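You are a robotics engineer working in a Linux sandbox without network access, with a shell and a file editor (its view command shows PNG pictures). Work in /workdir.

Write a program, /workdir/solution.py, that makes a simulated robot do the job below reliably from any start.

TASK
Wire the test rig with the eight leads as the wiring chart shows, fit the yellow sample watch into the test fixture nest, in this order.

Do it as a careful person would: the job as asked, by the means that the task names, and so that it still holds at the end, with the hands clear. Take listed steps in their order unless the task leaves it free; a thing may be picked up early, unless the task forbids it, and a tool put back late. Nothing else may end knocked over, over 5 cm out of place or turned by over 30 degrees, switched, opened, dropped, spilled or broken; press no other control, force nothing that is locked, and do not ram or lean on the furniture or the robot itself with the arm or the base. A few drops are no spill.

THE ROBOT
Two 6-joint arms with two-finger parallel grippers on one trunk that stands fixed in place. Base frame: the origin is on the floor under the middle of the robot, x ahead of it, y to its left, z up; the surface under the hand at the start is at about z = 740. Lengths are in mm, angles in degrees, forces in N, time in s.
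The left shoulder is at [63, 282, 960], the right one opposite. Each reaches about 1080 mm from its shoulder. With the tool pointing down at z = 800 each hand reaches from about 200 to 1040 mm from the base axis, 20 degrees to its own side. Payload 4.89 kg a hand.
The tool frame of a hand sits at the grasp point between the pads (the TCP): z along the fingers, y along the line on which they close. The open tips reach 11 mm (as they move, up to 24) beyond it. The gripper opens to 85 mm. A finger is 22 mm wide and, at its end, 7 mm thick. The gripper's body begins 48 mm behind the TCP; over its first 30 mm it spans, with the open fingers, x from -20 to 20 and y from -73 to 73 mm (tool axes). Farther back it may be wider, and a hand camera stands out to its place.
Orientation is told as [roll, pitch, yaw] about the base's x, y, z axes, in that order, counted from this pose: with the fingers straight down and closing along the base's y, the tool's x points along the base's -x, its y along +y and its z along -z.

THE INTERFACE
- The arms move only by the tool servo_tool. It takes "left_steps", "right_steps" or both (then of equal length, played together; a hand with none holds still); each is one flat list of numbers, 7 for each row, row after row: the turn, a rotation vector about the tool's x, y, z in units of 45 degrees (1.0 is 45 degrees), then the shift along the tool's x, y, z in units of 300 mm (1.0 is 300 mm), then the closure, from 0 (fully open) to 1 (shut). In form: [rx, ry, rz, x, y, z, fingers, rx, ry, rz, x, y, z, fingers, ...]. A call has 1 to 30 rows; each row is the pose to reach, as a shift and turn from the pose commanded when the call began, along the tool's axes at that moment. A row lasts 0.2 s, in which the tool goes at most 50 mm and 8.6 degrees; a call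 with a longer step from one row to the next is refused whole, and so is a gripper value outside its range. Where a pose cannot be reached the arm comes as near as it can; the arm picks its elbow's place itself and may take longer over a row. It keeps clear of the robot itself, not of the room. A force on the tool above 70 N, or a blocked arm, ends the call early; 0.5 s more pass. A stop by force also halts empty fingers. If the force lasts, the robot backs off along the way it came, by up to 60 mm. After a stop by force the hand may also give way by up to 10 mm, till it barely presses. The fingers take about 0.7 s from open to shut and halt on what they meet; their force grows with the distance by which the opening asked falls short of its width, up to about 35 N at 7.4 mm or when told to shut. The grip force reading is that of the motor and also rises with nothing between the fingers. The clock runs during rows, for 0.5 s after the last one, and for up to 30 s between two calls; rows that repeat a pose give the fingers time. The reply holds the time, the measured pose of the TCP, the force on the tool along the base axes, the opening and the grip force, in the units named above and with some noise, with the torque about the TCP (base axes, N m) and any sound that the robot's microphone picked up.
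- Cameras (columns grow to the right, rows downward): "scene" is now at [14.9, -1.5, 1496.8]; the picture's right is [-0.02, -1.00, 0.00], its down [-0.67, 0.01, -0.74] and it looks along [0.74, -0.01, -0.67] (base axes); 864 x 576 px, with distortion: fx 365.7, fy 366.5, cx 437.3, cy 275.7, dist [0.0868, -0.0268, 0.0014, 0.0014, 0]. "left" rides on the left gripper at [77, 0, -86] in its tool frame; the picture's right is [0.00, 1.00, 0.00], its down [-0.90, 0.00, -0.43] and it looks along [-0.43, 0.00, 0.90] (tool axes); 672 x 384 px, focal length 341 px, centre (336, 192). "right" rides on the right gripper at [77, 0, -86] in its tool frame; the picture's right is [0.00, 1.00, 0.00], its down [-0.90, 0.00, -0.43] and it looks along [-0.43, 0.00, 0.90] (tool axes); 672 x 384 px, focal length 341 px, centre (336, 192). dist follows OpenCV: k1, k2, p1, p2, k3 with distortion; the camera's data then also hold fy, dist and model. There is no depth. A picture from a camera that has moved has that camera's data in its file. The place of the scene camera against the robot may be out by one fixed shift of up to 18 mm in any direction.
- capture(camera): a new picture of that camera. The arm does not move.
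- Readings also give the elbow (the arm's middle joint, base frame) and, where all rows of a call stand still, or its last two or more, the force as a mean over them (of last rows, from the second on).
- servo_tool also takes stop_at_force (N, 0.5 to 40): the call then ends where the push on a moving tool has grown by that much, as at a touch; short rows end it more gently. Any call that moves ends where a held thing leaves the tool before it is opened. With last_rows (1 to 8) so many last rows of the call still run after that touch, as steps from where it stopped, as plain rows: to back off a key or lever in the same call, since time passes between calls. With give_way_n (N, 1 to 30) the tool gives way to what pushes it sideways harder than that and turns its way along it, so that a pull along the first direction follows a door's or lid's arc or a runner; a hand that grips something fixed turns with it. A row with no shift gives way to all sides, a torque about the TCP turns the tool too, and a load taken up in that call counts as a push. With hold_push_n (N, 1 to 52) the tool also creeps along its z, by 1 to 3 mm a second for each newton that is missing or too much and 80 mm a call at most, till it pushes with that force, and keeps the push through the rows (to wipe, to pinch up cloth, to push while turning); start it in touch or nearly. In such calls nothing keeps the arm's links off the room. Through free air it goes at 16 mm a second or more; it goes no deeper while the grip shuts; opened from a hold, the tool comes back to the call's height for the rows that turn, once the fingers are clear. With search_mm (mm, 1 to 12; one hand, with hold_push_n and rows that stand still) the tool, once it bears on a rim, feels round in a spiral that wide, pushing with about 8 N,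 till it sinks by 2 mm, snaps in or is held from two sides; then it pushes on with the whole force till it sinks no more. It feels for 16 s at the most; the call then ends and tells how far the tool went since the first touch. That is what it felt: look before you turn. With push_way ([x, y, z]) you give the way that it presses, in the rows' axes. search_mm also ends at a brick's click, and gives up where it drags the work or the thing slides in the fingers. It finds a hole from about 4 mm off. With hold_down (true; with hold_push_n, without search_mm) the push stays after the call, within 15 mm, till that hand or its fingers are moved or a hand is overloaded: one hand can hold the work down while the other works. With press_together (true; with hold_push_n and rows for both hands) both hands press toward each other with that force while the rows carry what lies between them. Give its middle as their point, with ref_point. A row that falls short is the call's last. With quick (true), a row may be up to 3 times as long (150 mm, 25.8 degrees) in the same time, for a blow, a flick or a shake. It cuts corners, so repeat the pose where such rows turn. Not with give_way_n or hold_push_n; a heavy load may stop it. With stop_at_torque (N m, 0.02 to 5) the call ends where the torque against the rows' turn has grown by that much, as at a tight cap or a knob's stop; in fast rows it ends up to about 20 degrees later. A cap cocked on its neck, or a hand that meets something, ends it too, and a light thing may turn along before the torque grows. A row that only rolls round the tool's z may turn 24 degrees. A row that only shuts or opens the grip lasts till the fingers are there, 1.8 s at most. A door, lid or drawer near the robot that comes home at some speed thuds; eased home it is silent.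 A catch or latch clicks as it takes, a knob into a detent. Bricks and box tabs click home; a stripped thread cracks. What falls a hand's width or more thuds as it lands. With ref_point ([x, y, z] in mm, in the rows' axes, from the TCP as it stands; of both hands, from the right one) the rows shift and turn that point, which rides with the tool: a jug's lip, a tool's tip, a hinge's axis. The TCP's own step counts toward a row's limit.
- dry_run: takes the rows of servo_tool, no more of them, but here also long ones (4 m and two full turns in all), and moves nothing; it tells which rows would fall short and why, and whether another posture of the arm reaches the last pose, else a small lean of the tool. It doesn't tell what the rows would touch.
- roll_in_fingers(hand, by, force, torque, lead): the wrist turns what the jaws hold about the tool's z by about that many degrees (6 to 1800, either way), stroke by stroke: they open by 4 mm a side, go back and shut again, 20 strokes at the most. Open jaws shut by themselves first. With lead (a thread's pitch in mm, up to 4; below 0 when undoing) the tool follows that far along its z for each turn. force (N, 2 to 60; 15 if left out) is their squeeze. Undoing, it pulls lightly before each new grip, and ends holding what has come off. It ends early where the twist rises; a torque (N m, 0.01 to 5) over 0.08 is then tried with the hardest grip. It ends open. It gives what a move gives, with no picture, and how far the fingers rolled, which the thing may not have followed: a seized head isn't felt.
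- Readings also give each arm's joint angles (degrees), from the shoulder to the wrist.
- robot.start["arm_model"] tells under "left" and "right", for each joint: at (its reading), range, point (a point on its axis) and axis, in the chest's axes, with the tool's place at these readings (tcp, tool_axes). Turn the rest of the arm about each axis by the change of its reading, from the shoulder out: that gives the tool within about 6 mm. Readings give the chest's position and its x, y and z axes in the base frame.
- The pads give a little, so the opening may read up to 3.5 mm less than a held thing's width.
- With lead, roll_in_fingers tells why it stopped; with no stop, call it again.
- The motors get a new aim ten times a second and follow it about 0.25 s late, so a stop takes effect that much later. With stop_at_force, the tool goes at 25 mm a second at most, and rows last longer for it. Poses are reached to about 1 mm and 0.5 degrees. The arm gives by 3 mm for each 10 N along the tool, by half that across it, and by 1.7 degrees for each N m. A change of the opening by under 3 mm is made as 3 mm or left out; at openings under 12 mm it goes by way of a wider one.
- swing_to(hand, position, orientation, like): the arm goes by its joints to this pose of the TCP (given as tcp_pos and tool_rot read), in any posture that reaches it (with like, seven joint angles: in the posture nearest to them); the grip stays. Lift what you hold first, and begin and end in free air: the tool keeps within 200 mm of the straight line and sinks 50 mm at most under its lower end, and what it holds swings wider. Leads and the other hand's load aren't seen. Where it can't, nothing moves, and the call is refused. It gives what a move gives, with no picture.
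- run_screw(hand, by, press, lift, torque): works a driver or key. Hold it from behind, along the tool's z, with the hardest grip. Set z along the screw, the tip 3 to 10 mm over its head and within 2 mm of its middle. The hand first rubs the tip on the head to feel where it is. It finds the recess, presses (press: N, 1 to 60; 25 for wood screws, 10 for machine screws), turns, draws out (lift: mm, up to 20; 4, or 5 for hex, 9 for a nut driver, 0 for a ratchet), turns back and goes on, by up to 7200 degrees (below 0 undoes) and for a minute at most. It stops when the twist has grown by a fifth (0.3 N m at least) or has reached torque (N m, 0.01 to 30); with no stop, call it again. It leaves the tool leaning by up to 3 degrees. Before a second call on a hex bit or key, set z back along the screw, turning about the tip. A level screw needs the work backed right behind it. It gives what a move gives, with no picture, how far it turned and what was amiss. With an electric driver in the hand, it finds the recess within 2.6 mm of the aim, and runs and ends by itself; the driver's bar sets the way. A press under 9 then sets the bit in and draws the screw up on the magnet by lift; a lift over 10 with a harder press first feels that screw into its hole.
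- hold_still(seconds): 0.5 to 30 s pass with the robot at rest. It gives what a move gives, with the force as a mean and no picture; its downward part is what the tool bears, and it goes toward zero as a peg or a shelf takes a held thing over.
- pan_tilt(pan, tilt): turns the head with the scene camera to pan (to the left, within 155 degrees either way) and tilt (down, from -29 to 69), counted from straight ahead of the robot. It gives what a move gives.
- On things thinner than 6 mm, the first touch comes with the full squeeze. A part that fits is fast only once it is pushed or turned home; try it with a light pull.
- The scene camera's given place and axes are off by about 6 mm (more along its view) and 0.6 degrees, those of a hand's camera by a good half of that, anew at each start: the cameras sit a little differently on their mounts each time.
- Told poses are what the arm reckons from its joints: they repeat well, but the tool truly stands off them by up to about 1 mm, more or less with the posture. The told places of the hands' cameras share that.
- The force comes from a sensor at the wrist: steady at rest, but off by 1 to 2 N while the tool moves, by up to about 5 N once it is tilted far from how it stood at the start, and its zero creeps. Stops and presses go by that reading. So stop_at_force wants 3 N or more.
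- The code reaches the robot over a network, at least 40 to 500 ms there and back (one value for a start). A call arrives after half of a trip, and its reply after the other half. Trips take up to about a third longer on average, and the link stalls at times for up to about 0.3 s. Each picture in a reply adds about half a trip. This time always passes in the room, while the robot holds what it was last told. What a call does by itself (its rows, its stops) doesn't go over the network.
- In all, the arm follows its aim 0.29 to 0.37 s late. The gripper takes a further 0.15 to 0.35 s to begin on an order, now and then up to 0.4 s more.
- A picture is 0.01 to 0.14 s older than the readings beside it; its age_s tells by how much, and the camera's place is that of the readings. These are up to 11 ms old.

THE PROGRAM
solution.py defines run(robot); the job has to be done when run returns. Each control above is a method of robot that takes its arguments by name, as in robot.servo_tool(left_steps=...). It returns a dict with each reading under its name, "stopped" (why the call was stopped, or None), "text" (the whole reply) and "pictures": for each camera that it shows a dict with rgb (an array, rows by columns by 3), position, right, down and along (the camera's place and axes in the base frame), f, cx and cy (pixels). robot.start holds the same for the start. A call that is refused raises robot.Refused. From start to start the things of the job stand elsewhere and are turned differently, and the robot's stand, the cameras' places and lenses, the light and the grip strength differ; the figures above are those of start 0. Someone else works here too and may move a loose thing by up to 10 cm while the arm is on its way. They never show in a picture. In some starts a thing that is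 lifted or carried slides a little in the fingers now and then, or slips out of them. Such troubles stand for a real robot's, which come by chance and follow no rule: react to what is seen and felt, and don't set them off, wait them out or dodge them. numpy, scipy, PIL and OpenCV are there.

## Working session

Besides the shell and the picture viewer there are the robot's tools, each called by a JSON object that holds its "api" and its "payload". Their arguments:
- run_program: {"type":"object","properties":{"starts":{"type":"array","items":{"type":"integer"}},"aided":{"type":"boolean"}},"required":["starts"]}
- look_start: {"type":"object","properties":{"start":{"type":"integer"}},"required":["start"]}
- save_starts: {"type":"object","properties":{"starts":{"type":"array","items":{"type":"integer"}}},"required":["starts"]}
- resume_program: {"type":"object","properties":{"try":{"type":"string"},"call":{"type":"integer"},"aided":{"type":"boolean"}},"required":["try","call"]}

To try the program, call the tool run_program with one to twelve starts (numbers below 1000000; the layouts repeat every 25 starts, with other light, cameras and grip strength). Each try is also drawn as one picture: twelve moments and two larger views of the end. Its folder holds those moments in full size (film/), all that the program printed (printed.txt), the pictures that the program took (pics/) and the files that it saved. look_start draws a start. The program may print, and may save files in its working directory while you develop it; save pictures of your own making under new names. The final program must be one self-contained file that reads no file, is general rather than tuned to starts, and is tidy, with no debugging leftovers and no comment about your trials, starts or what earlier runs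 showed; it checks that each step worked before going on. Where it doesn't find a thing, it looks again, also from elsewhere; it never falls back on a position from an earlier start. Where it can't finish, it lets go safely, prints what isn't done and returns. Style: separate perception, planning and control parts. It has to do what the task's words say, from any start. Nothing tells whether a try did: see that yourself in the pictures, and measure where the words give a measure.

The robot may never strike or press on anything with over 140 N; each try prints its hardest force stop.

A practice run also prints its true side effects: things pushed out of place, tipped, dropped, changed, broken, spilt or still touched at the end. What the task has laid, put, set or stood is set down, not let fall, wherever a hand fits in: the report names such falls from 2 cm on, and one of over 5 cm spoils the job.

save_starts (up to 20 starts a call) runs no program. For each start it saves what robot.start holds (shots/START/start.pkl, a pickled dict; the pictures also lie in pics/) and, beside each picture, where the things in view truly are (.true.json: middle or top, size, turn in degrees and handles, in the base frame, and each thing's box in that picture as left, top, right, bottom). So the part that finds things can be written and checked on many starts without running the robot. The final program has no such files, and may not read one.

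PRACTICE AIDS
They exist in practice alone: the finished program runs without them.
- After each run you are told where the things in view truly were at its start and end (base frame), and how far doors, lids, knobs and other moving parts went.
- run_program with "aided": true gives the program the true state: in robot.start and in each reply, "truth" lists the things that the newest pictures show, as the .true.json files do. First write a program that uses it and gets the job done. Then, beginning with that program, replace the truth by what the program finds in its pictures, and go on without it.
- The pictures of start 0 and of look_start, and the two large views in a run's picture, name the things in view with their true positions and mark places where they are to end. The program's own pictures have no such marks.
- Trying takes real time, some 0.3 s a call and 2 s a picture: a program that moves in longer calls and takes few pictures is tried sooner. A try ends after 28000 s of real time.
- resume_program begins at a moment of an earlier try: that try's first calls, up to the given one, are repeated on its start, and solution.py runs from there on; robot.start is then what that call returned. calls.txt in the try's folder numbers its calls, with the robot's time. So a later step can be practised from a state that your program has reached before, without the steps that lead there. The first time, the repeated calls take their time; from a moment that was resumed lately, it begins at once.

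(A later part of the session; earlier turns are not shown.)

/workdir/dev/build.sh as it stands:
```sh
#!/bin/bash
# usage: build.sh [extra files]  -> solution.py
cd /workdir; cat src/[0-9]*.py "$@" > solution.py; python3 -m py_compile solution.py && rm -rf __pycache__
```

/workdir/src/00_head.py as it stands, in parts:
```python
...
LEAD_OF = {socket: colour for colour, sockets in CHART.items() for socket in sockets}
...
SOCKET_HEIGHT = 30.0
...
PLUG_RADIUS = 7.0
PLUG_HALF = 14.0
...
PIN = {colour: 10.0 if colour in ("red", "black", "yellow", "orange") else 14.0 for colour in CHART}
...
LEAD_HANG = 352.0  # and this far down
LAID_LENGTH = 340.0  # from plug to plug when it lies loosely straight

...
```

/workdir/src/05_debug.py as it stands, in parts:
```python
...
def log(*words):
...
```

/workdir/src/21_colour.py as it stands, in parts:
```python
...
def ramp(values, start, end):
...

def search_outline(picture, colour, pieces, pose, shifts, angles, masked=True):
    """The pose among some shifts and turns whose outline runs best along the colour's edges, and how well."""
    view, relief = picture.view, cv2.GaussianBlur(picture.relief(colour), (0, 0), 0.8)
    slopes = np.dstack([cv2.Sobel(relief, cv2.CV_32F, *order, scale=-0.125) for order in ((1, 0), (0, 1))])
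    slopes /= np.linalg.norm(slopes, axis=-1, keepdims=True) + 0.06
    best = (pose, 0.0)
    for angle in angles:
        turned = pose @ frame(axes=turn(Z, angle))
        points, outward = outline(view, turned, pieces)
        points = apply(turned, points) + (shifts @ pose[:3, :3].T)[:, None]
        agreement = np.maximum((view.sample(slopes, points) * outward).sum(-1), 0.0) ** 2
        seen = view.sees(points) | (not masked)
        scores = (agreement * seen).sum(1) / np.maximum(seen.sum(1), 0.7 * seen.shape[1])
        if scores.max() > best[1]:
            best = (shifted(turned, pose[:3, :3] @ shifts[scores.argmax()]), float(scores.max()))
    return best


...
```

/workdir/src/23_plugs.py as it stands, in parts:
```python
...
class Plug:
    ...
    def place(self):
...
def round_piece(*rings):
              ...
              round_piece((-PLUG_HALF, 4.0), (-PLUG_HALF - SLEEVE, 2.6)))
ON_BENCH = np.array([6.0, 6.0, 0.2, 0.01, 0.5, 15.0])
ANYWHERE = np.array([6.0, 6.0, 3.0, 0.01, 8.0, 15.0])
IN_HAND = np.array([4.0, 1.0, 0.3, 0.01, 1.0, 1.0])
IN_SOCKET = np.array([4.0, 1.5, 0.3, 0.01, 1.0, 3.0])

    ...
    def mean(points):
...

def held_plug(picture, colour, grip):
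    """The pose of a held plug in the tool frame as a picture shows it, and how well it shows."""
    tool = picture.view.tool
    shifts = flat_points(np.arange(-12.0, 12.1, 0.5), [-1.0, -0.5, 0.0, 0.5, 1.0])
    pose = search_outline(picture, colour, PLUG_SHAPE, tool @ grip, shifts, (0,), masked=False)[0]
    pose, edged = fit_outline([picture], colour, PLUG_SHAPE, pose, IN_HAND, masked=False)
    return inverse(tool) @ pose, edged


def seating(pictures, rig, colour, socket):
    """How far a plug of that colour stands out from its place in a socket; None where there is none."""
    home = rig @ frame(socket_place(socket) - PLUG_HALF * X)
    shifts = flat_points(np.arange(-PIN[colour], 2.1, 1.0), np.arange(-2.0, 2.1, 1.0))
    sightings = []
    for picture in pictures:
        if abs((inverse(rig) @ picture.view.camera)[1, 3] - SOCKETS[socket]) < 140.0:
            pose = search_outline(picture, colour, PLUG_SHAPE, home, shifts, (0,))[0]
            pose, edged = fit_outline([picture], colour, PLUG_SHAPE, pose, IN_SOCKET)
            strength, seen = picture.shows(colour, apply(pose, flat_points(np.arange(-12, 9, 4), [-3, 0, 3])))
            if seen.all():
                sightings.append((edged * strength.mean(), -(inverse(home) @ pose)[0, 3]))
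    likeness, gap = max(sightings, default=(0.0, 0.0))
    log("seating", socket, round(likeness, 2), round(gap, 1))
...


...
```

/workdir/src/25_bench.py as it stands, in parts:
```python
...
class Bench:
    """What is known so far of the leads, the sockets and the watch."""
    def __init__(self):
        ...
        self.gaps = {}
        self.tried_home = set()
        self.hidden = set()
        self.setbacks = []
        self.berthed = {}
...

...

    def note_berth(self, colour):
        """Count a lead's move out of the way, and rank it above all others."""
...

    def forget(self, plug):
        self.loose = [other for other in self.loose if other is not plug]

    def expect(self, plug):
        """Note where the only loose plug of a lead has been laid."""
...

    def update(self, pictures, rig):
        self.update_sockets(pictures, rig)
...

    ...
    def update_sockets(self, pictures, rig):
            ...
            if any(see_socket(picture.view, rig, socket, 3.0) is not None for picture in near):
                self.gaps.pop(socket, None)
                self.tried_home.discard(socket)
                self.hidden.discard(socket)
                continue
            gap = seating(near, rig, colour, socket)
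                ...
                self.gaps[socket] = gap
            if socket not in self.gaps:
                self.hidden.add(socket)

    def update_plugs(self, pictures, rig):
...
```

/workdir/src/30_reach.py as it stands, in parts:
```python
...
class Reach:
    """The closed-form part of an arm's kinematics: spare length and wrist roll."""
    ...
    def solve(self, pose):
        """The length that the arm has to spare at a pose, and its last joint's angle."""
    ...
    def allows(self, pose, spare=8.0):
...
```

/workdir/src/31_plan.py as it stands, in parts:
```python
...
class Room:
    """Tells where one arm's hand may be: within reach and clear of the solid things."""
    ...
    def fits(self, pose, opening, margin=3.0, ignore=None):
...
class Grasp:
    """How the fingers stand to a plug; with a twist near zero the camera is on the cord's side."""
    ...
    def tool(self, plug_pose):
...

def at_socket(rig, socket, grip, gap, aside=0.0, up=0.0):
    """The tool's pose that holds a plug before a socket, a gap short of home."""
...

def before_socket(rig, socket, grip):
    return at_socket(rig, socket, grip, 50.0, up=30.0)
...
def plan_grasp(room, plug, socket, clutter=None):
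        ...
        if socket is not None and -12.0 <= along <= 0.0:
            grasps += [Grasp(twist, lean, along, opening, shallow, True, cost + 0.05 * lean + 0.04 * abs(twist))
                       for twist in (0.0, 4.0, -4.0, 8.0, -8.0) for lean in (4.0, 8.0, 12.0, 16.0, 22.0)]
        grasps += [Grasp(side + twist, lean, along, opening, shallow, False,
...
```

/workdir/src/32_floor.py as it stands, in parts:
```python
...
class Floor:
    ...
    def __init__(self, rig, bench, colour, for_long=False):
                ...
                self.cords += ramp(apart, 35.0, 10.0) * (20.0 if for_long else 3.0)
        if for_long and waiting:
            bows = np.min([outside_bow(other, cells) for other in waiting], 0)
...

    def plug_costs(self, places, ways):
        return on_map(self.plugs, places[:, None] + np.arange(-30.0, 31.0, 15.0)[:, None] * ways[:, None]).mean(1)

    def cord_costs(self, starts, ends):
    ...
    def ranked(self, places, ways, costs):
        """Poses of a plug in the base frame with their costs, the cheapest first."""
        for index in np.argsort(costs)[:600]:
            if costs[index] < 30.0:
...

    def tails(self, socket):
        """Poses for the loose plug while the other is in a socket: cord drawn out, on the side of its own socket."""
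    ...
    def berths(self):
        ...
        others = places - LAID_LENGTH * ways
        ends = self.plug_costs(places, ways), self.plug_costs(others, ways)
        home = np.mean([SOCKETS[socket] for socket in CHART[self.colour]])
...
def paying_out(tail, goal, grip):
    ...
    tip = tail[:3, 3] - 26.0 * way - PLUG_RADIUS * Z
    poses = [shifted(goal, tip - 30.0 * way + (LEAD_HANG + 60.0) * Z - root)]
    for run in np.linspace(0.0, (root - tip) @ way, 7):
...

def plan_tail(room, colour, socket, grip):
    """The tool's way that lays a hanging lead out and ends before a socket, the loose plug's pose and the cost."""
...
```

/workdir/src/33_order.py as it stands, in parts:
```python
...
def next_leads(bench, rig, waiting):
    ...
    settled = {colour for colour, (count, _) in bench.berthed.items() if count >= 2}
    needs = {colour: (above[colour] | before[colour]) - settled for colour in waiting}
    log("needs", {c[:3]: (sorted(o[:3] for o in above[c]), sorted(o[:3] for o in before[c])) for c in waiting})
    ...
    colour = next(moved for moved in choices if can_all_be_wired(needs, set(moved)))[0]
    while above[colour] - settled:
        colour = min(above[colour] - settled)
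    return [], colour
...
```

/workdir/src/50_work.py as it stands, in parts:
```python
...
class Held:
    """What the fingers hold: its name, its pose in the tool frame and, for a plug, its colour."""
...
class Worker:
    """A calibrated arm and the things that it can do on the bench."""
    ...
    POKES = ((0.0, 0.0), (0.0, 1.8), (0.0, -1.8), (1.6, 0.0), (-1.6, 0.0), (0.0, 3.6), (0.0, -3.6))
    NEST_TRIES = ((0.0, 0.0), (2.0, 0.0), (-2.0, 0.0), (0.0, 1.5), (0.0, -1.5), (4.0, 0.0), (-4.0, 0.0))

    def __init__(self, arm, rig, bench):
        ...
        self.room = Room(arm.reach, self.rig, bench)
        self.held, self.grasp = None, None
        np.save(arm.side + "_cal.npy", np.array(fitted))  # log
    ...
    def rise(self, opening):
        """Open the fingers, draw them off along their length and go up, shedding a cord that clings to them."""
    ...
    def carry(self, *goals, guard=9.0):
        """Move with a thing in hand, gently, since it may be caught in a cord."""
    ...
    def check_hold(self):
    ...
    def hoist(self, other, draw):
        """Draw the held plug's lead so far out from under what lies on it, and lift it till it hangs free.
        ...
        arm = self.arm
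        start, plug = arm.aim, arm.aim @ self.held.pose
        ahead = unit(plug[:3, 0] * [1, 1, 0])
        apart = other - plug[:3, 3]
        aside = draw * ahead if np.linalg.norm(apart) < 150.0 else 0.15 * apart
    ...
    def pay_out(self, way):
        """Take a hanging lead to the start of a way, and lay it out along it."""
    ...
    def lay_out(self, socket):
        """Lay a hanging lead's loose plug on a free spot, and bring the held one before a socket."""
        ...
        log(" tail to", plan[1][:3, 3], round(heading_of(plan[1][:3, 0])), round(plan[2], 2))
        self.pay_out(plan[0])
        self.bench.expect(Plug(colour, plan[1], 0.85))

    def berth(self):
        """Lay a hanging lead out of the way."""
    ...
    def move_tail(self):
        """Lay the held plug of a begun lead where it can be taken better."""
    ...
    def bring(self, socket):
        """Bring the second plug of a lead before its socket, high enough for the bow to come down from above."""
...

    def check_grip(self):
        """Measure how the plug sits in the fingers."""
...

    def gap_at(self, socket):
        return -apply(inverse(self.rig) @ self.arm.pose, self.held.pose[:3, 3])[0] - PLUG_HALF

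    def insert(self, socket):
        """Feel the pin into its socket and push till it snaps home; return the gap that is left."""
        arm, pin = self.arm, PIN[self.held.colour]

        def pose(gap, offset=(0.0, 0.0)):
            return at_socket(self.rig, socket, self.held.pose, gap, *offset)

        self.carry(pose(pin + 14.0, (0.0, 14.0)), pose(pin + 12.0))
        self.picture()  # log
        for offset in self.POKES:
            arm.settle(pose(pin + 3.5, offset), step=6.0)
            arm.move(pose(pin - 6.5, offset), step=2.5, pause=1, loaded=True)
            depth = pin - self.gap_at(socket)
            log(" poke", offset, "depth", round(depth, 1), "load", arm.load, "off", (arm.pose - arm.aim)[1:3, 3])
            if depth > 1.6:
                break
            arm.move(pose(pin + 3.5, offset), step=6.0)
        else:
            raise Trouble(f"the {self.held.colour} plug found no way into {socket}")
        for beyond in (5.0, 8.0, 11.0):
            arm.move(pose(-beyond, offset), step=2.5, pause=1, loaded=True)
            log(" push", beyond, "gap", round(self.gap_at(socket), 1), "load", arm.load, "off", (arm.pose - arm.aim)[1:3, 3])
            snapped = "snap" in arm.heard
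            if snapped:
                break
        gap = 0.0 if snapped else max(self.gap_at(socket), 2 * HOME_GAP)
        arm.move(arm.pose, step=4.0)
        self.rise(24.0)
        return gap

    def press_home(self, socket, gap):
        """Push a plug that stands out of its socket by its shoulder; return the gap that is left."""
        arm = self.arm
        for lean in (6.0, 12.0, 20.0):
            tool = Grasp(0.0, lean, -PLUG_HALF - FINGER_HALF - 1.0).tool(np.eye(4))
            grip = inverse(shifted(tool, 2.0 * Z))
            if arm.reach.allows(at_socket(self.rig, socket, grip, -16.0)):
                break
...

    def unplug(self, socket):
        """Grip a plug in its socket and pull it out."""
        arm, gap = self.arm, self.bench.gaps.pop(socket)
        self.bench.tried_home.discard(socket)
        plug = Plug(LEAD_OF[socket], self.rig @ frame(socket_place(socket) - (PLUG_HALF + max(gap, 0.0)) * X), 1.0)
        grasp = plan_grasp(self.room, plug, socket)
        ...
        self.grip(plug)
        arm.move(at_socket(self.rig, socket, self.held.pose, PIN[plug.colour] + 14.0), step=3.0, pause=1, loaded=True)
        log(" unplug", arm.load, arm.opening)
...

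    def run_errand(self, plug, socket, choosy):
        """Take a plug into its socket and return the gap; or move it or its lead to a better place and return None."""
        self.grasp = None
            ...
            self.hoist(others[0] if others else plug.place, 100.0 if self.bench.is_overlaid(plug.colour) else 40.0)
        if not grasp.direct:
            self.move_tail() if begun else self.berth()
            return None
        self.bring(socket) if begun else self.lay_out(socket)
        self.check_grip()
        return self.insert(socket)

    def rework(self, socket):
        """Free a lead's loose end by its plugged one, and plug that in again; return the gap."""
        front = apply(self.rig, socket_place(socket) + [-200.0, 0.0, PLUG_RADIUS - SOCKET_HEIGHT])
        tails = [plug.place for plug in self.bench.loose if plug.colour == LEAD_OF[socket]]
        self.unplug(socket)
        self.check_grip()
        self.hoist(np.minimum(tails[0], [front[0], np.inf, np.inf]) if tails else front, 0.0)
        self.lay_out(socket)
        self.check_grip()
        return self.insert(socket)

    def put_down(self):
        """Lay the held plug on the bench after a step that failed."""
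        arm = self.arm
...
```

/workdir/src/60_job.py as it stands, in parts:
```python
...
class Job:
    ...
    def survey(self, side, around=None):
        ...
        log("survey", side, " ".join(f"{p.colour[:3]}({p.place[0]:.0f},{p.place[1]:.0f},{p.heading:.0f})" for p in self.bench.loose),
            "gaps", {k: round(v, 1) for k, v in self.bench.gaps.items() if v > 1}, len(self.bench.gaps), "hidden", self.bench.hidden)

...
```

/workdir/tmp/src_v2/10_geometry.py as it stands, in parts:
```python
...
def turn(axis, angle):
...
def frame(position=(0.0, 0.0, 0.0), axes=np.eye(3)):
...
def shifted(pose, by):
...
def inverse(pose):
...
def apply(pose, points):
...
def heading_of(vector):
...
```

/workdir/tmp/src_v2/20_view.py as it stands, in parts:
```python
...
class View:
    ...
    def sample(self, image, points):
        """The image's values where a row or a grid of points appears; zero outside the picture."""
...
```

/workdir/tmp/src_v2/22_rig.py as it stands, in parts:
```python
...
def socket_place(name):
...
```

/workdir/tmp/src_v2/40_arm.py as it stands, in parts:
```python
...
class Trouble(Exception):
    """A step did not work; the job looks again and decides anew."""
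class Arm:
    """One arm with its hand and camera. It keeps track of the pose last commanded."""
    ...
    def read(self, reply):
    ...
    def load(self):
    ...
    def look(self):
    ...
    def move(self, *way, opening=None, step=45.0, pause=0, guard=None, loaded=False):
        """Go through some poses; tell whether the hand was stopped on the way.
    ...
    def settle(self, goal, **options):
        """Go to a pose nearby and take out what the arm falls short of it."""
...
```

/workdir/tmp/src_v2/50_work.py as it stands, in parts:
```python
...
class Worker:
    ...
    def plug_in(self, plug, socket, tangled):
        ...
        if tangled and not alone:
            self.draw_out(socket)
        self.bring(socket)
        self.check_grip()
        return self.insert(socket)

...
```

```bash
cd /workdir && cp -r src tmp/src_v3 && python3 - <<'E'
def sub(p,a,b,cnt=1):
    s=open(p).read(); assert a in s,(p,a); open(p,'w').write(s.replace(a,b) if cnt==0 else s.replace(a,b,cnt))
def between(p,a,b,new):
    s=open(p).read(); i=s.index(a); j=s.index(b,i); open(p,'w').write(s[:i]+new+s[j:])
p='src/23_plugs.py'
between(p,'def held_plug(','def seating(','''def held_plug(view, grip):
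    """How far a held plug has slid and pitched in the fingers, from the rims of its body; None if they don't show."""
    slope = cv2.Sobel(np.log(cv2.GaussianBlur(view.rgb, (0, 0), 0.6) + 20.0), cv2.CV_32F, 0, 1, scale=0.125)
    slides, pitches = np.arange(-12.0, 12.0, 0.1), np.arange(-24.0, 24.1, 0.5)
    turns = np.array([turn(Y, RIM_BIAS - pitch) for pitch in pitches])
    score = 1.0
    for rim in PLUG_RIMS:
        points = (rim @ np.swapaxes(turns, 1, 2))[:, None] + slides[:, None, None] * X
        contrast = view.sample(slope, apply(view.tool @ grip, points.reshape(-1, len(rim), 3))).mean(1)
        score = score * np.cbrt(np.linalg.norm(contrast, axis=-1) + 0.02)
    row, column = divmod(int(np.argmax(score)), len(slides))
    log(" held", grip[:3, 3], "slide", round(slides[column], 1), "pitch", pitches[row], round(float(score.max()), 2))
    return (slides[column], pitches[row]) if score.max() > 0.12 else None


''')
sub(p,'''ON_BENCH =''','''PLUG_RIMS = (round_piece((PLUG_HALF, PLUG_RADIUS))[4:15], round_piece((-PLUG_HALF, PLUG_RADIUS))[4:15],
             round_piece((-PLUG_HALF, PLUG_RADIUS))[[21, 22, 23, 31, 32, 33]])
RIM_BIAS = 1.3  # the rims' bevels make a plug look pitched down by this much
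ON_BENCH =''')
sub(p,'''IN_HAND = np.array([4.0, 1.0, 0.3, 0.01, 1.0, 1.0])
''','')
p='src/21_colour.py'
sub(p,', masked=True','',0); sub(p,' | (not masked)','',0)
p='src/31_plan.py'
between(p,'def at_socket(','def before_socket','''def at_socket(rig, socket, grip, gap, aside=0.0, up=0.0, rock=0.0):
    """The tool's pose that holds a plug before a socket, a gap short of home and rocked about the socket's mouth."""
    mouth = frame(socket_place(socket) + [0.0, aside, up], turn(Y, rock))
    return rig @ mouth @ frame((-PLUG_HALF - gap) * X) @ inverse(grip)


''')
p='src/50_work.py'
sub(p,'''    NEST_TRIES =''','''    ROCKS = (0.0, 0.0, 3.0, 6.0, 0.0, -3.0, -6.0, 0.0)
    NEST_TRIES =''')
between(p,'    def check_grip(','    def unplug(','''    def gap_at(self, socket):
        return -apply(inverse(self.rig) @ self.arm.pose, self.held.pose[:3, 3])[0] - PLUG_HALF

    def line_up(self, socket):
        """Hold the plug level before its socket, whichever way it has slid or pitched in the fingers."""
        arm, held = self.arm, self.held
        for _ in range(3):
            self.carry(at_socket(self.rig, socket, held.pose, PIN[held.colour] + 12.0))
            slide, pitch = held_plug(arm.look(), held.pose) or (0.0, 0.0)
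            held.pose = held.pose @ frame(slide * X, turn(Y, -pitch * (abs(pitch) > 1.6)))
            if abs(pitch) < 3.0:
                break
        if not (arm.reach.allows(at_socket(self.rig, socket, held.pose, -9.0), 1.5)
                and self.room.fits(at_socket(self.rig, socket, held.pose, 0.0), 2 * PLUG_RADIUS, -1.0)):
            raise Trouble(f"{held.name} sits badly in the fingers")

    def find_hole(self, socket):
        """Poke till the pin enters the socket; return by how much that is off its expected place, or None."""
        arm, grip, pin = self.arm, self.held.pose, PIN[self.held.colour]
        for offset in self.POKES:
            outside = at_socket(self.rig, socket, grip, pin + 3.5, *offset)
            arm.settle(outside, step=6.0)
            arm.move(at_socket(self.rig, socket, grip, pin - 6.5, *offset), step=2.5, pause=1, loaded=True)
            log(" poke", offset, "depth", round(pin - self.gap_at(socket), 1), "load", arm.load, "off", (arm.pose - arm.aim)[1:3, 3])
            if self.gap_at(socket) < pin - 2.1:
                return offset
            arm.move(outside, step=6.0)
        return None

    def push_home(self, socket, offset):
        """Push, and rock a pin that binds; tell whether the plug snapped in."""
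        for rock in self.ROCKS:
            goal = at_socket(self.rig, socket, self.held.pose, np.clip(self.gap_at(socket) - 10.0, -9.0, -4.0), *offset, rock)
            if self.arm.reach.allows(goal, 1.5):
                self.arm.move(goal, step=2.5, pause=1, loaded=True)
                log(" push", rock, "gap", round(self.gap_at(socket), 1), "load", self.arm.load, "off", (self.arm.pose - self.arm.aim)[1:3, 3])
                if "snap" in self.arm.heard:
                    return True
        return False

    def draw_out(self, socket):
        """Pull the held plug out of its socket."""
        self.arm.move(at_socket(self.rig, socket, self.held.pose, PIN[self.held.colour] + 14.0), step=3.0, pause=1)
        log(" drawn", self.arm.opening)
        self.check_hold()

    def insert(self, socket):
        """Push the held plug home and let go of it."""
        self.carry(at_socket(self.rig, socket, self.held.pose, PIN[self.held.colour] + 14.0, up=14.0))
        for _ in range(2):
            self.line_up(socket)
            offset = self.find_hole(socket)
            if offset is not None and self.push_home(socket, offset):
                self.bench.note_home(socket)
                self.arm.move(self.arm.pose, step=4.0)
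                return self.rise(24.0)
            self.draw_out(socket)
        raise Trouble(f"{self.held.name} does not go home in {socket}")

''')
between(p,'''        arm.move(at_socket(self.rig, socket, self.held.pose, PIN[plug.colour] + 14.0), step=3.0, pause=1, loaded=True)''','''    def run_errand''','''        self.draw_out(socket)
        self.carry(before_socket(self.rig, socket, self.held.pose))

''')
sub(p,'''        self.bench.tried_home.discard(socket)
''','')
sub(p,'''        arm, gap = self.arm, self.bench.gaps.pop(socket)''','''        arm, gap = self.arm, self.bench.note_empty(socket)''')
sub(p,'''"""Take a plug into its socket and return the gap; or move it or its lead to a better place and return None."""''','''"""Take a plug into its socket, or else move it or its lead to a better place."""''')
between(p,'''        if not grasp.direct:
            self.move_tail()''','''    def put_down''','''        if not grasp.direct:
            return self.move_tail() if begun else self.berth()
        self.bring(socket) if begun else self.lay_out(socket)
        self.insert(socket)

    def reseat(self, socket):
        """Take out a plug that is not home, and push it in again."""
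        self.unplug(socket)
        self.insert(socket)

    def rework(self, socket):
        """Free a lead's loose end by its plugged one, and plug that in again."""
        front = apply(self.rig, socket_place(socket) + [-200.0, 0.0, PLUG_RADIUS - SOCKET_HEIGHT])
        tails = [plug.place for plug in self.bench.loose if plug.colour == LEAD_OF[socket]]
        self.unplug(socket)
        self.hoist(np.minimum(tails[0], [front[0], np.inf, np.inf]) if tails else front, 0.0)
        self.lay_out(socket)
        self.insert(socket)

''')
p='src/25_bench.py'
sub(p,'tried_home','snapped',0)
sub(p,'''    def note_berth(''','''    def note_home(self, socket):
        self.gaps[socket] = 0.0
        self.snapped.add(socket)

    def note_empty(self, socket):
        """Forget the plug in a socket; return the gap that it had."""
        self.snapped.discard(socket)
        return self.gaps.pop(socket, None)

    def note_berth(''')
sub(p,'''                self.gaps.pop(socket, None)
                self.snapped.discard(socket)
                self.hidden.discard(socket)
                continue''','''                self.note_empty(socket)
                continue''')
sub(p,'''            if socket not in self.gaps:
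                self.hidden.add(socket)
''','')
sub(p,'''        self.hidden = set()
''','')
sub('src/60_job.py',', "hidden", self.bench.hidden','')
import numpy as np
r=np.load('runs/014_start33/right_cal.npy')
open('dev/x_stall.py','w').write(f'''

BLIND = True
def run(robot):
    rig, mount = np.array({r.tolist()})
    arm = Arm(robot, "right"); arm.asked = 0.0; arm.mount = mount
    w = Worker.__new__(Worker); w.arm, w.bench, w.rig = arm, Bench(), rig
    w.room = Room(arm.reach, rig, w.bench)
    w.held = Held("the blue plug", inverse(arm.pose) @ rig @ frame(socket_place("fixture data") - 40.0 * X), "blue")
    if BLIND: globals()["held_plug"] = lambda *a: None
    w.insert("fixture data")
    print("\\n".join(_LOG))
''')
E
./dev/build.sh dev/x_stall.py; cat src/30_reach.py
```

```text
# ---------------------------------------------------------------------------
# Planning: what an arm can reach
# ---------------------------------------------------------------------------

class Reach:
    """The closed-form part of an arm's kinematics: spare length and wrist roll."""

    def __init__(self, model, chest):
        points, axes = np.array(model["point"]), np.array(model["axis"])
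        tcp, along = np.array(model["tcp"]), np.array(model["tool_axes"])[2]
        across = axes[1]

        def in_plane(vector):
            return np.linalg.norm(vector - across * (vector @ across))

        self.shoulder = np.array([*points[0][:2], points[1][2]]) + chest
        self.length = in_plane(points[3] - points[1]) + in_plane(points[4] - points[3])
        self.hand = (tcp - points[5]) @ along
        wrist = tcp - self.hand * along
        self.wrist = in_plane(wrist - points[4])
        self.offset = (wrist - points[0]) @ across
        self.roll_limit = model["range"][6][1] - 1.5

    def solve(self, pose):
        """The length that the arm has to spare at a pose, and its last joint's angle."""
        along = pose[:3, 2]
        wrist = pose[:3, 3] - self.hand * along - self.shoulder
        bearing = np.arctan2(wrist[1], wrist[0]) - np.arcsin(self.offset / np.hypot(*wrist[:2]))
        across = np.array([-np.sin(bearing), np.cos(bearing), 0.0])
        ahead = unit(np.cross(along, across))
        spare = self.length - np.linalg.norm(wrist - self.offset * across - self.wrist * ahead)
        roll = np.degrees(np.arctan2(-pose[:3, 1] @ ahead, pose[:3, 1] @ np.cross(ahead, along)))
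        return float(spare), float(roll)

    def allows(self, pose, spare=8.0):
        length, roll = self.solve(pose)
        return length >= spare and abs(roll) <= self.roll_limit

    def nearest(self, start, end):
        """A pose like the end one that the arm gets to from the start without swinging its wrist round."""
        while self.solve(end)[0] < 8.0:
            end = shifted(end, 5.0 * unit((self.shoulder - end[:3, 3]) * [1, 1, 0]))
        first, last = self.solve(start)[1], self.solve(end)[1]
        roll = np.clip(first + wrap(last - first), 6.0 - self.roll_limit, self.roll_limit - 6.0)
        return end @ frame(axes=turn(-Z, roll - last))

    def swing(self, start, end):
        """Poses from one to the other that roll the wrist the way its joint allows."""
        first, last = self.solve(start)[1], self.solve(end)[1]
        count = int(max(np.ceil(abs(last - first) / 15), np.ceil(np.linalg.norm((end - start)[:3, 3]) / 80), 1))
        poses = []
        for share in np.linspace(0, 1, count + 1)[1:-1]:
            blend = start + share * (end - start)
            along = unit(blend[:3, 2])
            across = unit(np.cross(X, along))
            pose = frame(blend[:3, 3], np.column_stack([np.cross(across, along), across, along]))
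            poses.append(pose @ frame(axes=turn(-Z, first + share * (last - first) - self.solve(pose)[1])))
        return poses + [end]
```

{"api": "resume_program", "payload": {"try": "014_start33", "call": 416}}

```text
start 33: the program ran to its end; ended at 1094 s after 13 calls; force stops 0; side effects: none; picture: runs/016_start33/film.png
truly, at the start (base frame, mm): red lead middle [848.0, 228.0, 743.0]; red plug middle [749.0, 237.0, 747.0], turned -77.0 degrees; red plug middle [759.0, 194.0, 747.0], turned -77.0 degrees; black lead middle [852.0, 28.0, 744.0]; black plug middle [770.0, 78.0, 747.0], turned -108.0 degrees; black plug middle [757.0, 36.0, 747.0], turned -108.0 degrees; yellow lead middle [766.0, 269.0, 743.0]; yellow plug middle [679.0, 277.0, 747.0], turned -116.0 degrees; yellow plug middle [660.0, 238.0, 747.0], turned -116.0 degrees; orange lead middle [800.0, 138.0, 743.0]; orange plug middle [694.0, 163.0, 747.0], turned -92.0 degrees; orange plug middle [693.0, 119.0, 747.0], turned -92.0 degrees; blue lead middle [784.0, -273.0, 743.0]; blue plug middle [683.0, -229.0, 747.0], turned -102.0 degrees; blue plug middle [673.0, -272.0, 747.0], turned -102.0 degrees; white lead middle [770.0, -5.0, 743.0]
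truly, at the end (base frame, mm): red lead middle [792.0, 305.0, 752.0]; red plug middle [885.0, 221.0, 771.0], turned 89.0 degrees; red plug middle [886.0, 372.0, 770.0], turned 91.0 degrees; black lead middle [811.0, 198.0, 752.0]; black plug middle [886.0, 69.0, 770.0], turned 89.0 degrees; black plug middle [886.0, 330.0, 770.0], turned 91.0 degrees; yellow lead middle [809.0, 153.0, 758.0]; yellow plug middle [885.0, 27.0, 770.0], turned 89.0 degrees; yellow plug middle [885.0, 288.0, 770.0], turned 91.0 degrees; orange lead middle [782.0, 138.0, 754.0]; orange plug middle [886.0, 111.0, 770.0], turned 90.0 degrees; orange plug middle [886.0, 179.0, 770.0], turned 90.0 degrees; blue lead middle [766.0, -104.0, 750.0]; blue plug middle [888.0, -15.0, 770.0], turned 90.0 degrees; white lead middle [770.0, -5.0, 743.0]; white plug middle [659.0, -15.0, 747.0], turned -74.0 degrees
   5   pic r [856.  -14.8 788. ] 14.0
  12  poke (0.0, 0.0) depth 4.8 load [-3.9 -0.6 -0.9] off [-0.1 -1.6]
  15  push 0.0 gap 3.5 load [-22.3  -5.1   3.8] off [-0.1 -0.4]
  16  push 0.0 gap 2.7 load [-28.8  -6.3   4.4] off [ 0.1 -0.8]
  17    heard: snap
  17  push 3.0 gap -2.6 load [-14.   -2.6   3.2] off [-0.2 -0.2]
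```

```bash
cd /workdir && sed -i 's/^BLIND = True/BLIND = False/' dev/x_stall.py && ./dev/build.sh dev/x_stall.py; grep -n -B3 -A3 "no room" runs/014_start26/log.txt | cut -c1-330; python3 dev/tails.py 014 | tail -12
```

```text
263-1178   STOP stopped in row 11 (right hand): the force on the tool changed by as much as was asked; the [ 726.5 -169.6  764.1] [-0.1 -0.4  0.7]
264-1179  down True tips -0.1 [ 0.2  0.7 -0.1]
265-1180  width 13.6 [0. 0. 0.]
266:1208 TROUBLE there is no room for the blue lead
267-1250    heard: thud
268-1253   pic r [710.9  85.8 936.2] 85.2
269-1255   pic r [712.7 -45.3 934.9] 85.2
--
281-1275  fit [-0.1 -0.  -0.2] height -0.2 pitch -2.0 0.94
282-1279  down True tips -0.3 [-0.6  0.  -0. ]
283-1281  width 13.6 [0. 0. 0.]
284:1317 TROUBLE there is no room for the blue lead
285-1385    heard: thud
286-1386   pic r [711.4  84.6 936.3] 85.2
287-1389   pic r [711.8 -45.  935.6] 85.2
99 along, lateral(+ to robot), planned heading, heading error, x
0 [-115. -130.  100.  -59.  655.]
5 [-77. -18. 102. -45. 682.]
25 [-39.  -5. 110. -22. 703.]
50 [-19.  -1. 114. -16. 714.]
75 [ -9.   3. 118.  -6. 741.]
95 [ 19.  11. 126.  11. 770.]
100 [ 56.  15. 140. 163. 851.]
```

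{"api": "resume_program", "payload": {"try": "014_start33", "call": 416}}

```text
start 33: the program crashed; ended at 1080 s after 5 calls; force stops 0; side effects: ts blue lead b is still touched; picture: runs/017_start33/film.png
truly, at the start (base frame, mm): red lead middle [848.0, 228.0, 743.0]; red plug middle [749.0, 237.0, 747.0], turned -77.0 degrees; red plug middle [759.0, 194.0, 747.0], turned -77.0 degrees; black lead middle [852.0, 28.0, 744.0]; black plug middle [770.0, 78.0, 747.0], turned -108.0 degrees; black plug middle [757.0, 36.0, 747.0], turned -108.0 degrees; yellow lead middle [766.0, 269.0, 743.0]; yellow plug middle [679.0, 277.0, 747.0], turned -116.0 degrees; yellow plug middle [660.0, 238.0, 747.0], turned -116.0 degrees; orange lead middle [800.0, 138.0, 743.0]; orange plug middle [694.0, 163.0, 747.0], turned -92.0 degrees; orange plug middle [693.0, 119.0, 747.0], turned -92.0 degrees; blue lead middle [784.0, -273.0, 743.0]; blue plug middle [683.0, -229.0, 747.0], turned -102.0 degrees; blue plug middle [673.0, -272.0, 747.0], turned -102.0 degrees; white lead middle [770.0, -5.0, 743.0]
truly, at the end (base frame, mm): red lead middle [792.0, 305.0, 752.0]; red plug middle [885.0, 221.0, 771.0], turned 89.0 degrees; red plug middle [886.0, 372.0, 770.0], turned 91.0 degrees; black lead middle [811.0, 198.0, 752.0]; black plug middle [886.0, 69.0, 770.0], turned 89.0 degrees; black plug middle [886.0, 330.0, 770.0], turned 91.0 degrees; yellow lead middle [809.0, 153.0, 758.0]; yellow plug middle [885.0, 27.0, 770.0], turned 89.0 degrees; yellow plug middle [885.0, 288.0, 770.0], turned 91.0 degrees; orange lead middle [782.0, 138.0, 754.0]; orange plug middle [886.0, 111.0, 770.0], turned 90.0 degrees; orange plug middle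 [886.0, 179.0, 770.0], turned 90.0 degrees; blue lead middle [756.0, -105.0, 749.0]; blue plug middle [863.0, -14.0, 768.0], turned 90.0 degrees; white lead middle [770.0, -5.0, 743.0]; white plug middle [659.0, -15.0, 747.0], turned -74.0 degrees
Traceback (most recent call last):
  File "solution.py", line 2086, in run
    w.insert("fixture data")
    ~~~~~~~~^^^^^^^^^^^^^^^^
  File "solution.py", line 1717, in insert
    self.line_up(socket)
    ~~~~~~~~~~~~^^^^^^^^
  File "solution.py", line 1681, in line_up
    raise Trouble(f"{held.name} sits badly in the fingers")
<run_path>.Trouble: the blue plug sits badly in the fingers
```

```bash
cd /workdir && cat runs/017_start33/log.txt; cat > tmp/t.py <<'E'
exec(open('/workdir/dev/lib.py').read())
st=pickle.load(open('/workdir/shots/1/start.pkl','rb'))
rig=np.load('/workdir/runs/014_start33/right_cal.npy')[0]
for side in ('right','left'):
  reach=Reach(st['arm_model'][side],np.array(st['chest position'])); room=Room(reach,rig,Bench())
  for s in (('fixture data','fixture spk','logger data','tester in') if side=='right' else ('supply +','meter in','fixture chg')):
    out=[]
    for lean in (4,0,-2,-4,-8,-12):
        grip=inverse(Grasp(0,lean,-3).tool(np.eye(4)))
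        m=max([m for m in np.arange(-12,8,1.0) if room.fits(at_socket(rig,s,grip,0.0),14,m)])
        out.append((lean,round(reach.solve(at_socket(rig,s,grip,-9.0))[0]),float(m)))
    print(side,s,out)
E
python3 tmp/t.py; sed -n 240,262p runs/014_start26/log.txt | cut -c1-400 | grep -v seating
```

```text
   6   pic r [855.3 -15.  787.2] 14.0
   6  held [-3.8 -0.2 17.9] slide -1.2 pitch 4.0 0.2
   8   pic r [857.7 -14.4 787.3] 14.0
   8  held [-2.6 -0.2 17.8] slide 0.2 pitch 0.0 0.2
right fixture data [(4, 15, 4.0), (0, -2, 1.0), (-2, -11, 0.0), (-4, -19, -2.0), (-8, -37, -3.0), (-12, -55, -5.0)]
right fixture spk [(4, 64, 4.0), (0, 46, 1.0), (-2, 37, 0.0), (-4, 28, -2.0), (-8, 9, -3.0), (-12, -10, -5.0)]
right logger data [(4, 83, 4.0), (0, 65, 0.0), (-2, 56, -2.0), (-4, 47, -4.0), (-8, 27, -7.0), (-12, 8, -9.0)]
right tester in [(4, 108, 4.0), (0, 90, 0.0), (-2, 80, -2.0), (-4, 70, -4.0), (-8, 51, -7.0), (-12, 31, -9.0)]
1149  poke (0.0, 0.0) depth 4.7 load [-6.3  0.3 -1. ] off [-0.4 -0.2]
1152    heard: snap
1152  push 5.0 gap -0.2 load [-17.5  -2.8   1.2] off [-0.1 -0.2]
1160   pic l [712.  604.8 935.1] 85.2
1162   pic l [712.7 474.7 934.5] 85.2
1164   pic l [712.2 345.1 935. ] 85.2
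1166   pic l [710.8 214.5 934.6] 85.2
1167 watch 0.68 [871.4 543.5 768.7]
1169 survey left blu(718,-126,-173) blu(724,-170,-173) whi(759,-64,177) whi(762,-20,177) gre(735,-305,144) gre(709,-341,144) pur(672,-91,-176) pur(669,-48,-176) gaps {} 8 hidden set()
1169 needs {'blu': ([], ['whi']), 'whi': ([], ['blu']), 'gre': ([], ['whi']), 'pur': (['whi'], [])}
1169 PLUG blue [ 723.7 -169.8  746. ] -173 -> None right 1.0
1174   pic r [ 768.4 -163.5  821.5] 45.2
1174  seen [ 723.4 -170.6  747.2] -173 0.96 moved [-0.3 -0.7  1.2]
1175  grasp Grasp(twist=180.0, lean=0.0, along=-3.0, opening=24.0, shallow=False, direct=False, cost=0.0) False []
1176   pic r [ 726.1 -170.5  805.5] 24.4
1176  fit [-0.  -0.  -0.3] height -0.3 pitch -1.6 0.91Traceback (most recent call last):
  File "/workdir/tmp/t.py", line 10, in <module>
    m=max([m for m in np.arange(-12,8,1.0) if room.fits(at_socket(rig,s,grip,0.0),14,m)])
ValueError: max() iterable argument is empty
```

```bash
cd /workdir && for s in 27 33 35; do grep -E -A1 -B2 -- "-> None| berth" runs/014_start$s/log.txt | grep -E "needs|None|berth|survey" | cut -c1-260 | sed 's/gaps.*//' | tr -d "'"; echo; done
```

```text
 992 survey left blu(733,-245,-163) blu(746,-286,-163) whi(776,-51,179) whi(775,-95,179) gre(772,-413,-154) gre(753,-374,-154) pur(744,-184,162) pur(758,-143,162) 
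 992 needs {blu: ([], [pur, whi]), whi: ([], [pur]), gre: ([], [blu, pur, whi]), pur: ([], [blu, whi])}
 992 PLUG purple [ 744.5 -184.3  746. ] 162 -> None right 0.9
1038  berth [ 689.9 -422.8  747.2] -90
1343 survey right blu(734,-245,-163) blu(746,-287,-163) gre(772,-413,-154) gre(753,-374,-154) pur(690,-423,-100) pur(667,-122,76) 
1343 needs {blu: ([pur], []), gre: ([], [blu]), pur: ([], [blu])}
1343 PLUG purple [ 689.7 -423.1  747.2] -100 -> None right 0.0
1408  berth [ 689.9 -422.8  747.2] -90
1564  berth [729.8  57.2 746.6] 82

 926 survey left blu(686,-228,168) blu(676,-272,168) whi(662,-14,-163) whi(674,-56,-164) gre(783,-413,-153) gre(803,-451,-152) pur(799,-154,152) pur(778,-193,152) 
 926 needs {blu: ([], [pur]), whi: ([], [pur]), gre: ([], [pur]), pur: ([], [gre])}
 926 PLUG green [ 782.8 -412.7  747.1] -153 -> None right 0.0
 971  berth [ 690.4 -135.1  747.1] 106
1050 survey right blu(686,-229,168) blu(676,-272,168) whi(662,-14,-164) whi(674,-57,-164) gre(689,-135,106) gre(778,-445,-103) pur(778,-194,152) pur(799,-155,151) 
1050 needs {blu: ([], [pur]), whi: ([], [pur]), gre: ([], [pur]), pur: ([gre], [])}
1050 PLUG green [ 778.3 -445.3  747.1] -103 -> None right 0.1
1101  berth [ 690.4 -123.1  747.1] 106

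 899 survey left blu(769,-299,169) blu(760,-342,169) whi(779,-155,-173) whi(774,-111,-172) gre(767,-409,177) gre(764,-453,177) pur(773,-208,-161) pur(787,-249,-162) 
 899 needs {blu: ([], [pur, whi]), whi: ([], [pur]), gre: ([], [blu, pur]), pur: ([], [blu, whi])}
 899 PLUG purple [ 787.4 -249.2  746.9] -162 -> None right 0.7
 945  berth [ 679.5 -472.6  746.6] -90
1221 survey right blu(769,-299,170) blu(760,-342,169) gre(764,-453,176) gre(766,-409,177) pur(679,-473,-90) pur(665,-214,90) 
1221 needs {blu: ([pur], []), gre: ([], [blu]), pur: ([], [blu])}
1221 PLUG purple [ 678.6 -473.1  746.6] -90 -> None right 0.2
1268  berth [ 679.5 -472.6  746.6] -90
```

```bash
cd /workdir && python3 - <<'E'
def sub(p,a,b,cnt=1):
    s=open(p).read(); assert a in s,(p,a); open(p,'w').write(s.replace(a,b) if cnt==0 else s.replace(a,b,cnt))
def between(p,a,b,new):
    s=open(p).read(); i=s.index(a); j=s.index(b,i); open(p,'w').write(s[:i]+new+s[j:])
p='src/31_plan.py'
sub(p,'''cost + 0.05 * lean + 0.04 * abs(twist))
                       for twist in (0.0, 4.0, -4.0, 8.0, -8.0) for lean in (4.0, 8.0, 12.0, 16.0, 22.0)]''','''cost + 0.05 * abs(lean - 10.0) + 0.04 * abs(twist))
                       for twist in (0.0, 4.0, -4.0, 8.0, -8.0) for lean in (4.0, 7.0, 10.0, 15.0, 22.0)]''')
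p='src/50_work.py'
sub(p,'''PIN[held.colour] + 12.0))''','''PIN[held.colour] + 19.0))''')
sub(p,'''        if not (arm.reach.allows(at_socket(self.rig, socket, held.pose, -9.0), 1.5)
                and self.room.fits(at_socket(self.rig, socket, held.pose, 0.0), 2 * PLUG_RADIUS, -1.0)):''','''        if not (arm.reach.allows(at_socket(self.rig, socket, held.pose, -6.0), 1.5)
                and self.room.fits(at_socket(self.rig, socket, held.pose, 0.0), 2 * PLUG_RADIUS, -2.0)):''')
sub(p,'''PIN[self.held.colour] + 14.0, up=14.0))''','''PIN[self.held.colour] + 16.0, up=14.0))''')
sub(p,'''        self.pay_out(plan[0])
        self.bench.expect(Plug(colour, plan[1], 0.85))''','''        self.pay_out(plan[0])
        self.visited.append(plan[1][:3, 3])''')
sub(p,'''        self.held, self.grasp = None, None''','''        self.held, self.grasp, self.visited = None, None, []''')
sub(p,'''        start, plug = arm.aim, arm.aim @ self.held.pose
''','''        start, plug = arm.aim, arm.aim @ self.held.pose
        self.bench.forget(self.held.colour)
''')
p='src/25_bench.py'
between(p,'    def forget(','    def update(','''    def forget(self, colour):
        """Forget where a lead lay."""
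        self.loose = [plug for plug in self.loose if plug.colour != colour]
        self.cover[colour][:] = False

''')
p='src/32_floor.py'
sub(p,'''np.arange(-30.0, 31.0, 15.0)[:, None] * ways''','''np.arange(-45.0, 31.0, 15.0)[:, None] * ways''')
sub(p,'''    def plug_costs(self, places, ways):
''','''    def plug_costs(self, places, ways):
        """The costs of landing plugs that point along some ways; they tend to land short."""
''')
sub(p,'self.plug_costs(others, ways)','self.plug_costs(others, -ways)')
sub(p,'''        if for_long and waiting:''','''        for plug, _ in bench.setbacks:
            if plug.colour == colour:
                self.plugs += 6.0 * ramp(np.linalg.norm(cells - apply(inverse(rig), plug.place), axis=-1), 60.0, 15.0)
        if for_long and waiting:''')
between(p,'''        for index in np.argsort(costs)[:600]:''','''    def tails(''','''        order = np.argsort(costs)[:np.sum(costs < 30.0)]
        for index in (*order[:400], *order[400::7]):
            pose = frame([*places[index], PLUG_RADIUS - SOCKET_HEIGHT], turn(Z, heading_of(ways[index])))
            yield self.rig @ pose, float(costs[index])

''')
between(p,'''    poses = [shifted(goal, tip - 30.0''','''def plan_tail''','''    runs, heights = PAYING_OUT
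    length = (root - tip) @ way
    poses = [shifted(goal, tip + runs[0] * way + (LEAD_HANG + 60.0) * Z - root)]
    for run in (*(run for run in runs if run < length), length):
        poses.append(shifted(goal, tip + run * way + np.interp(run, runs, heights) * Z - root))
    return poses


''')
sub('src/00_head.py','''LAID_LENGTH =''','''PAYING_OUT = (  # a lead's way from where its plug lands, and the heights at which the cord stays slack
    (-25.0, 0.0, 30.0, 100.0, 180.0, 260.0, 330.0), (365.0, 340.0, 310.0, 275.0, 220.0, 147.0, 70.0))
LAID_LENGTH =''')
p='src/33_order.py'
sub(p,'''    needs = {colour: (above[colour] | before[colour]) - settled for colour in waiting}''','''    above = {colour: above[colour] - set(bench.berthed) for colour in waiting}
    needs = {colour: above[colour] | (before[colour] - settled) for colour in waiting}''')
sub(p,'''    while above[colour] - settled:
        colour = min(above[colour] - settled)''','''    while above[colour]:
        colour = min(above[colour])''')
E
grep -h -c -E "slipped|left the tool" runs/01[234]*/log.txt | tr '\n' ' '; grep -E "slipped|left the tool" runs/01[0234]*/log.txt | cut -c1-100; grep -h TROUBLE runs/014*/log.txt | cut -c14- | sed -E 's/(red|black|yellow|orange|blue|white|green|purple)/C/' | sort | uniq -c
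```

```text
0 0 0 0 0 1 0 0 0 3 0 0 0 0 0 0 0 0 0 0 0 0 0 1 0 0 0 runs/012_start30/log.txt:2317   STOP stopped in row 2 (right hand): the held thing left the tool; th
runs/012_start34/log.txt: 353   STOP stopped in row 1 (right hand): the held thing left the tool; th
runs/012_start34/log.txt: 555   STOP stopped in row 18 (right hand): the held thing left the tool; t
runs/012_start34/log.txt: 564   STOP stopped in row 3 (right hand): the held thing left the tool; th
runs/014_start33/log.txt:1623   STOP stopped in row 4 (right hand): the held thing left the tool; th
     62 the C plug is not where it was
      3 the fingers came down on something beside the C plug
      2 there is no room for the C lead
```

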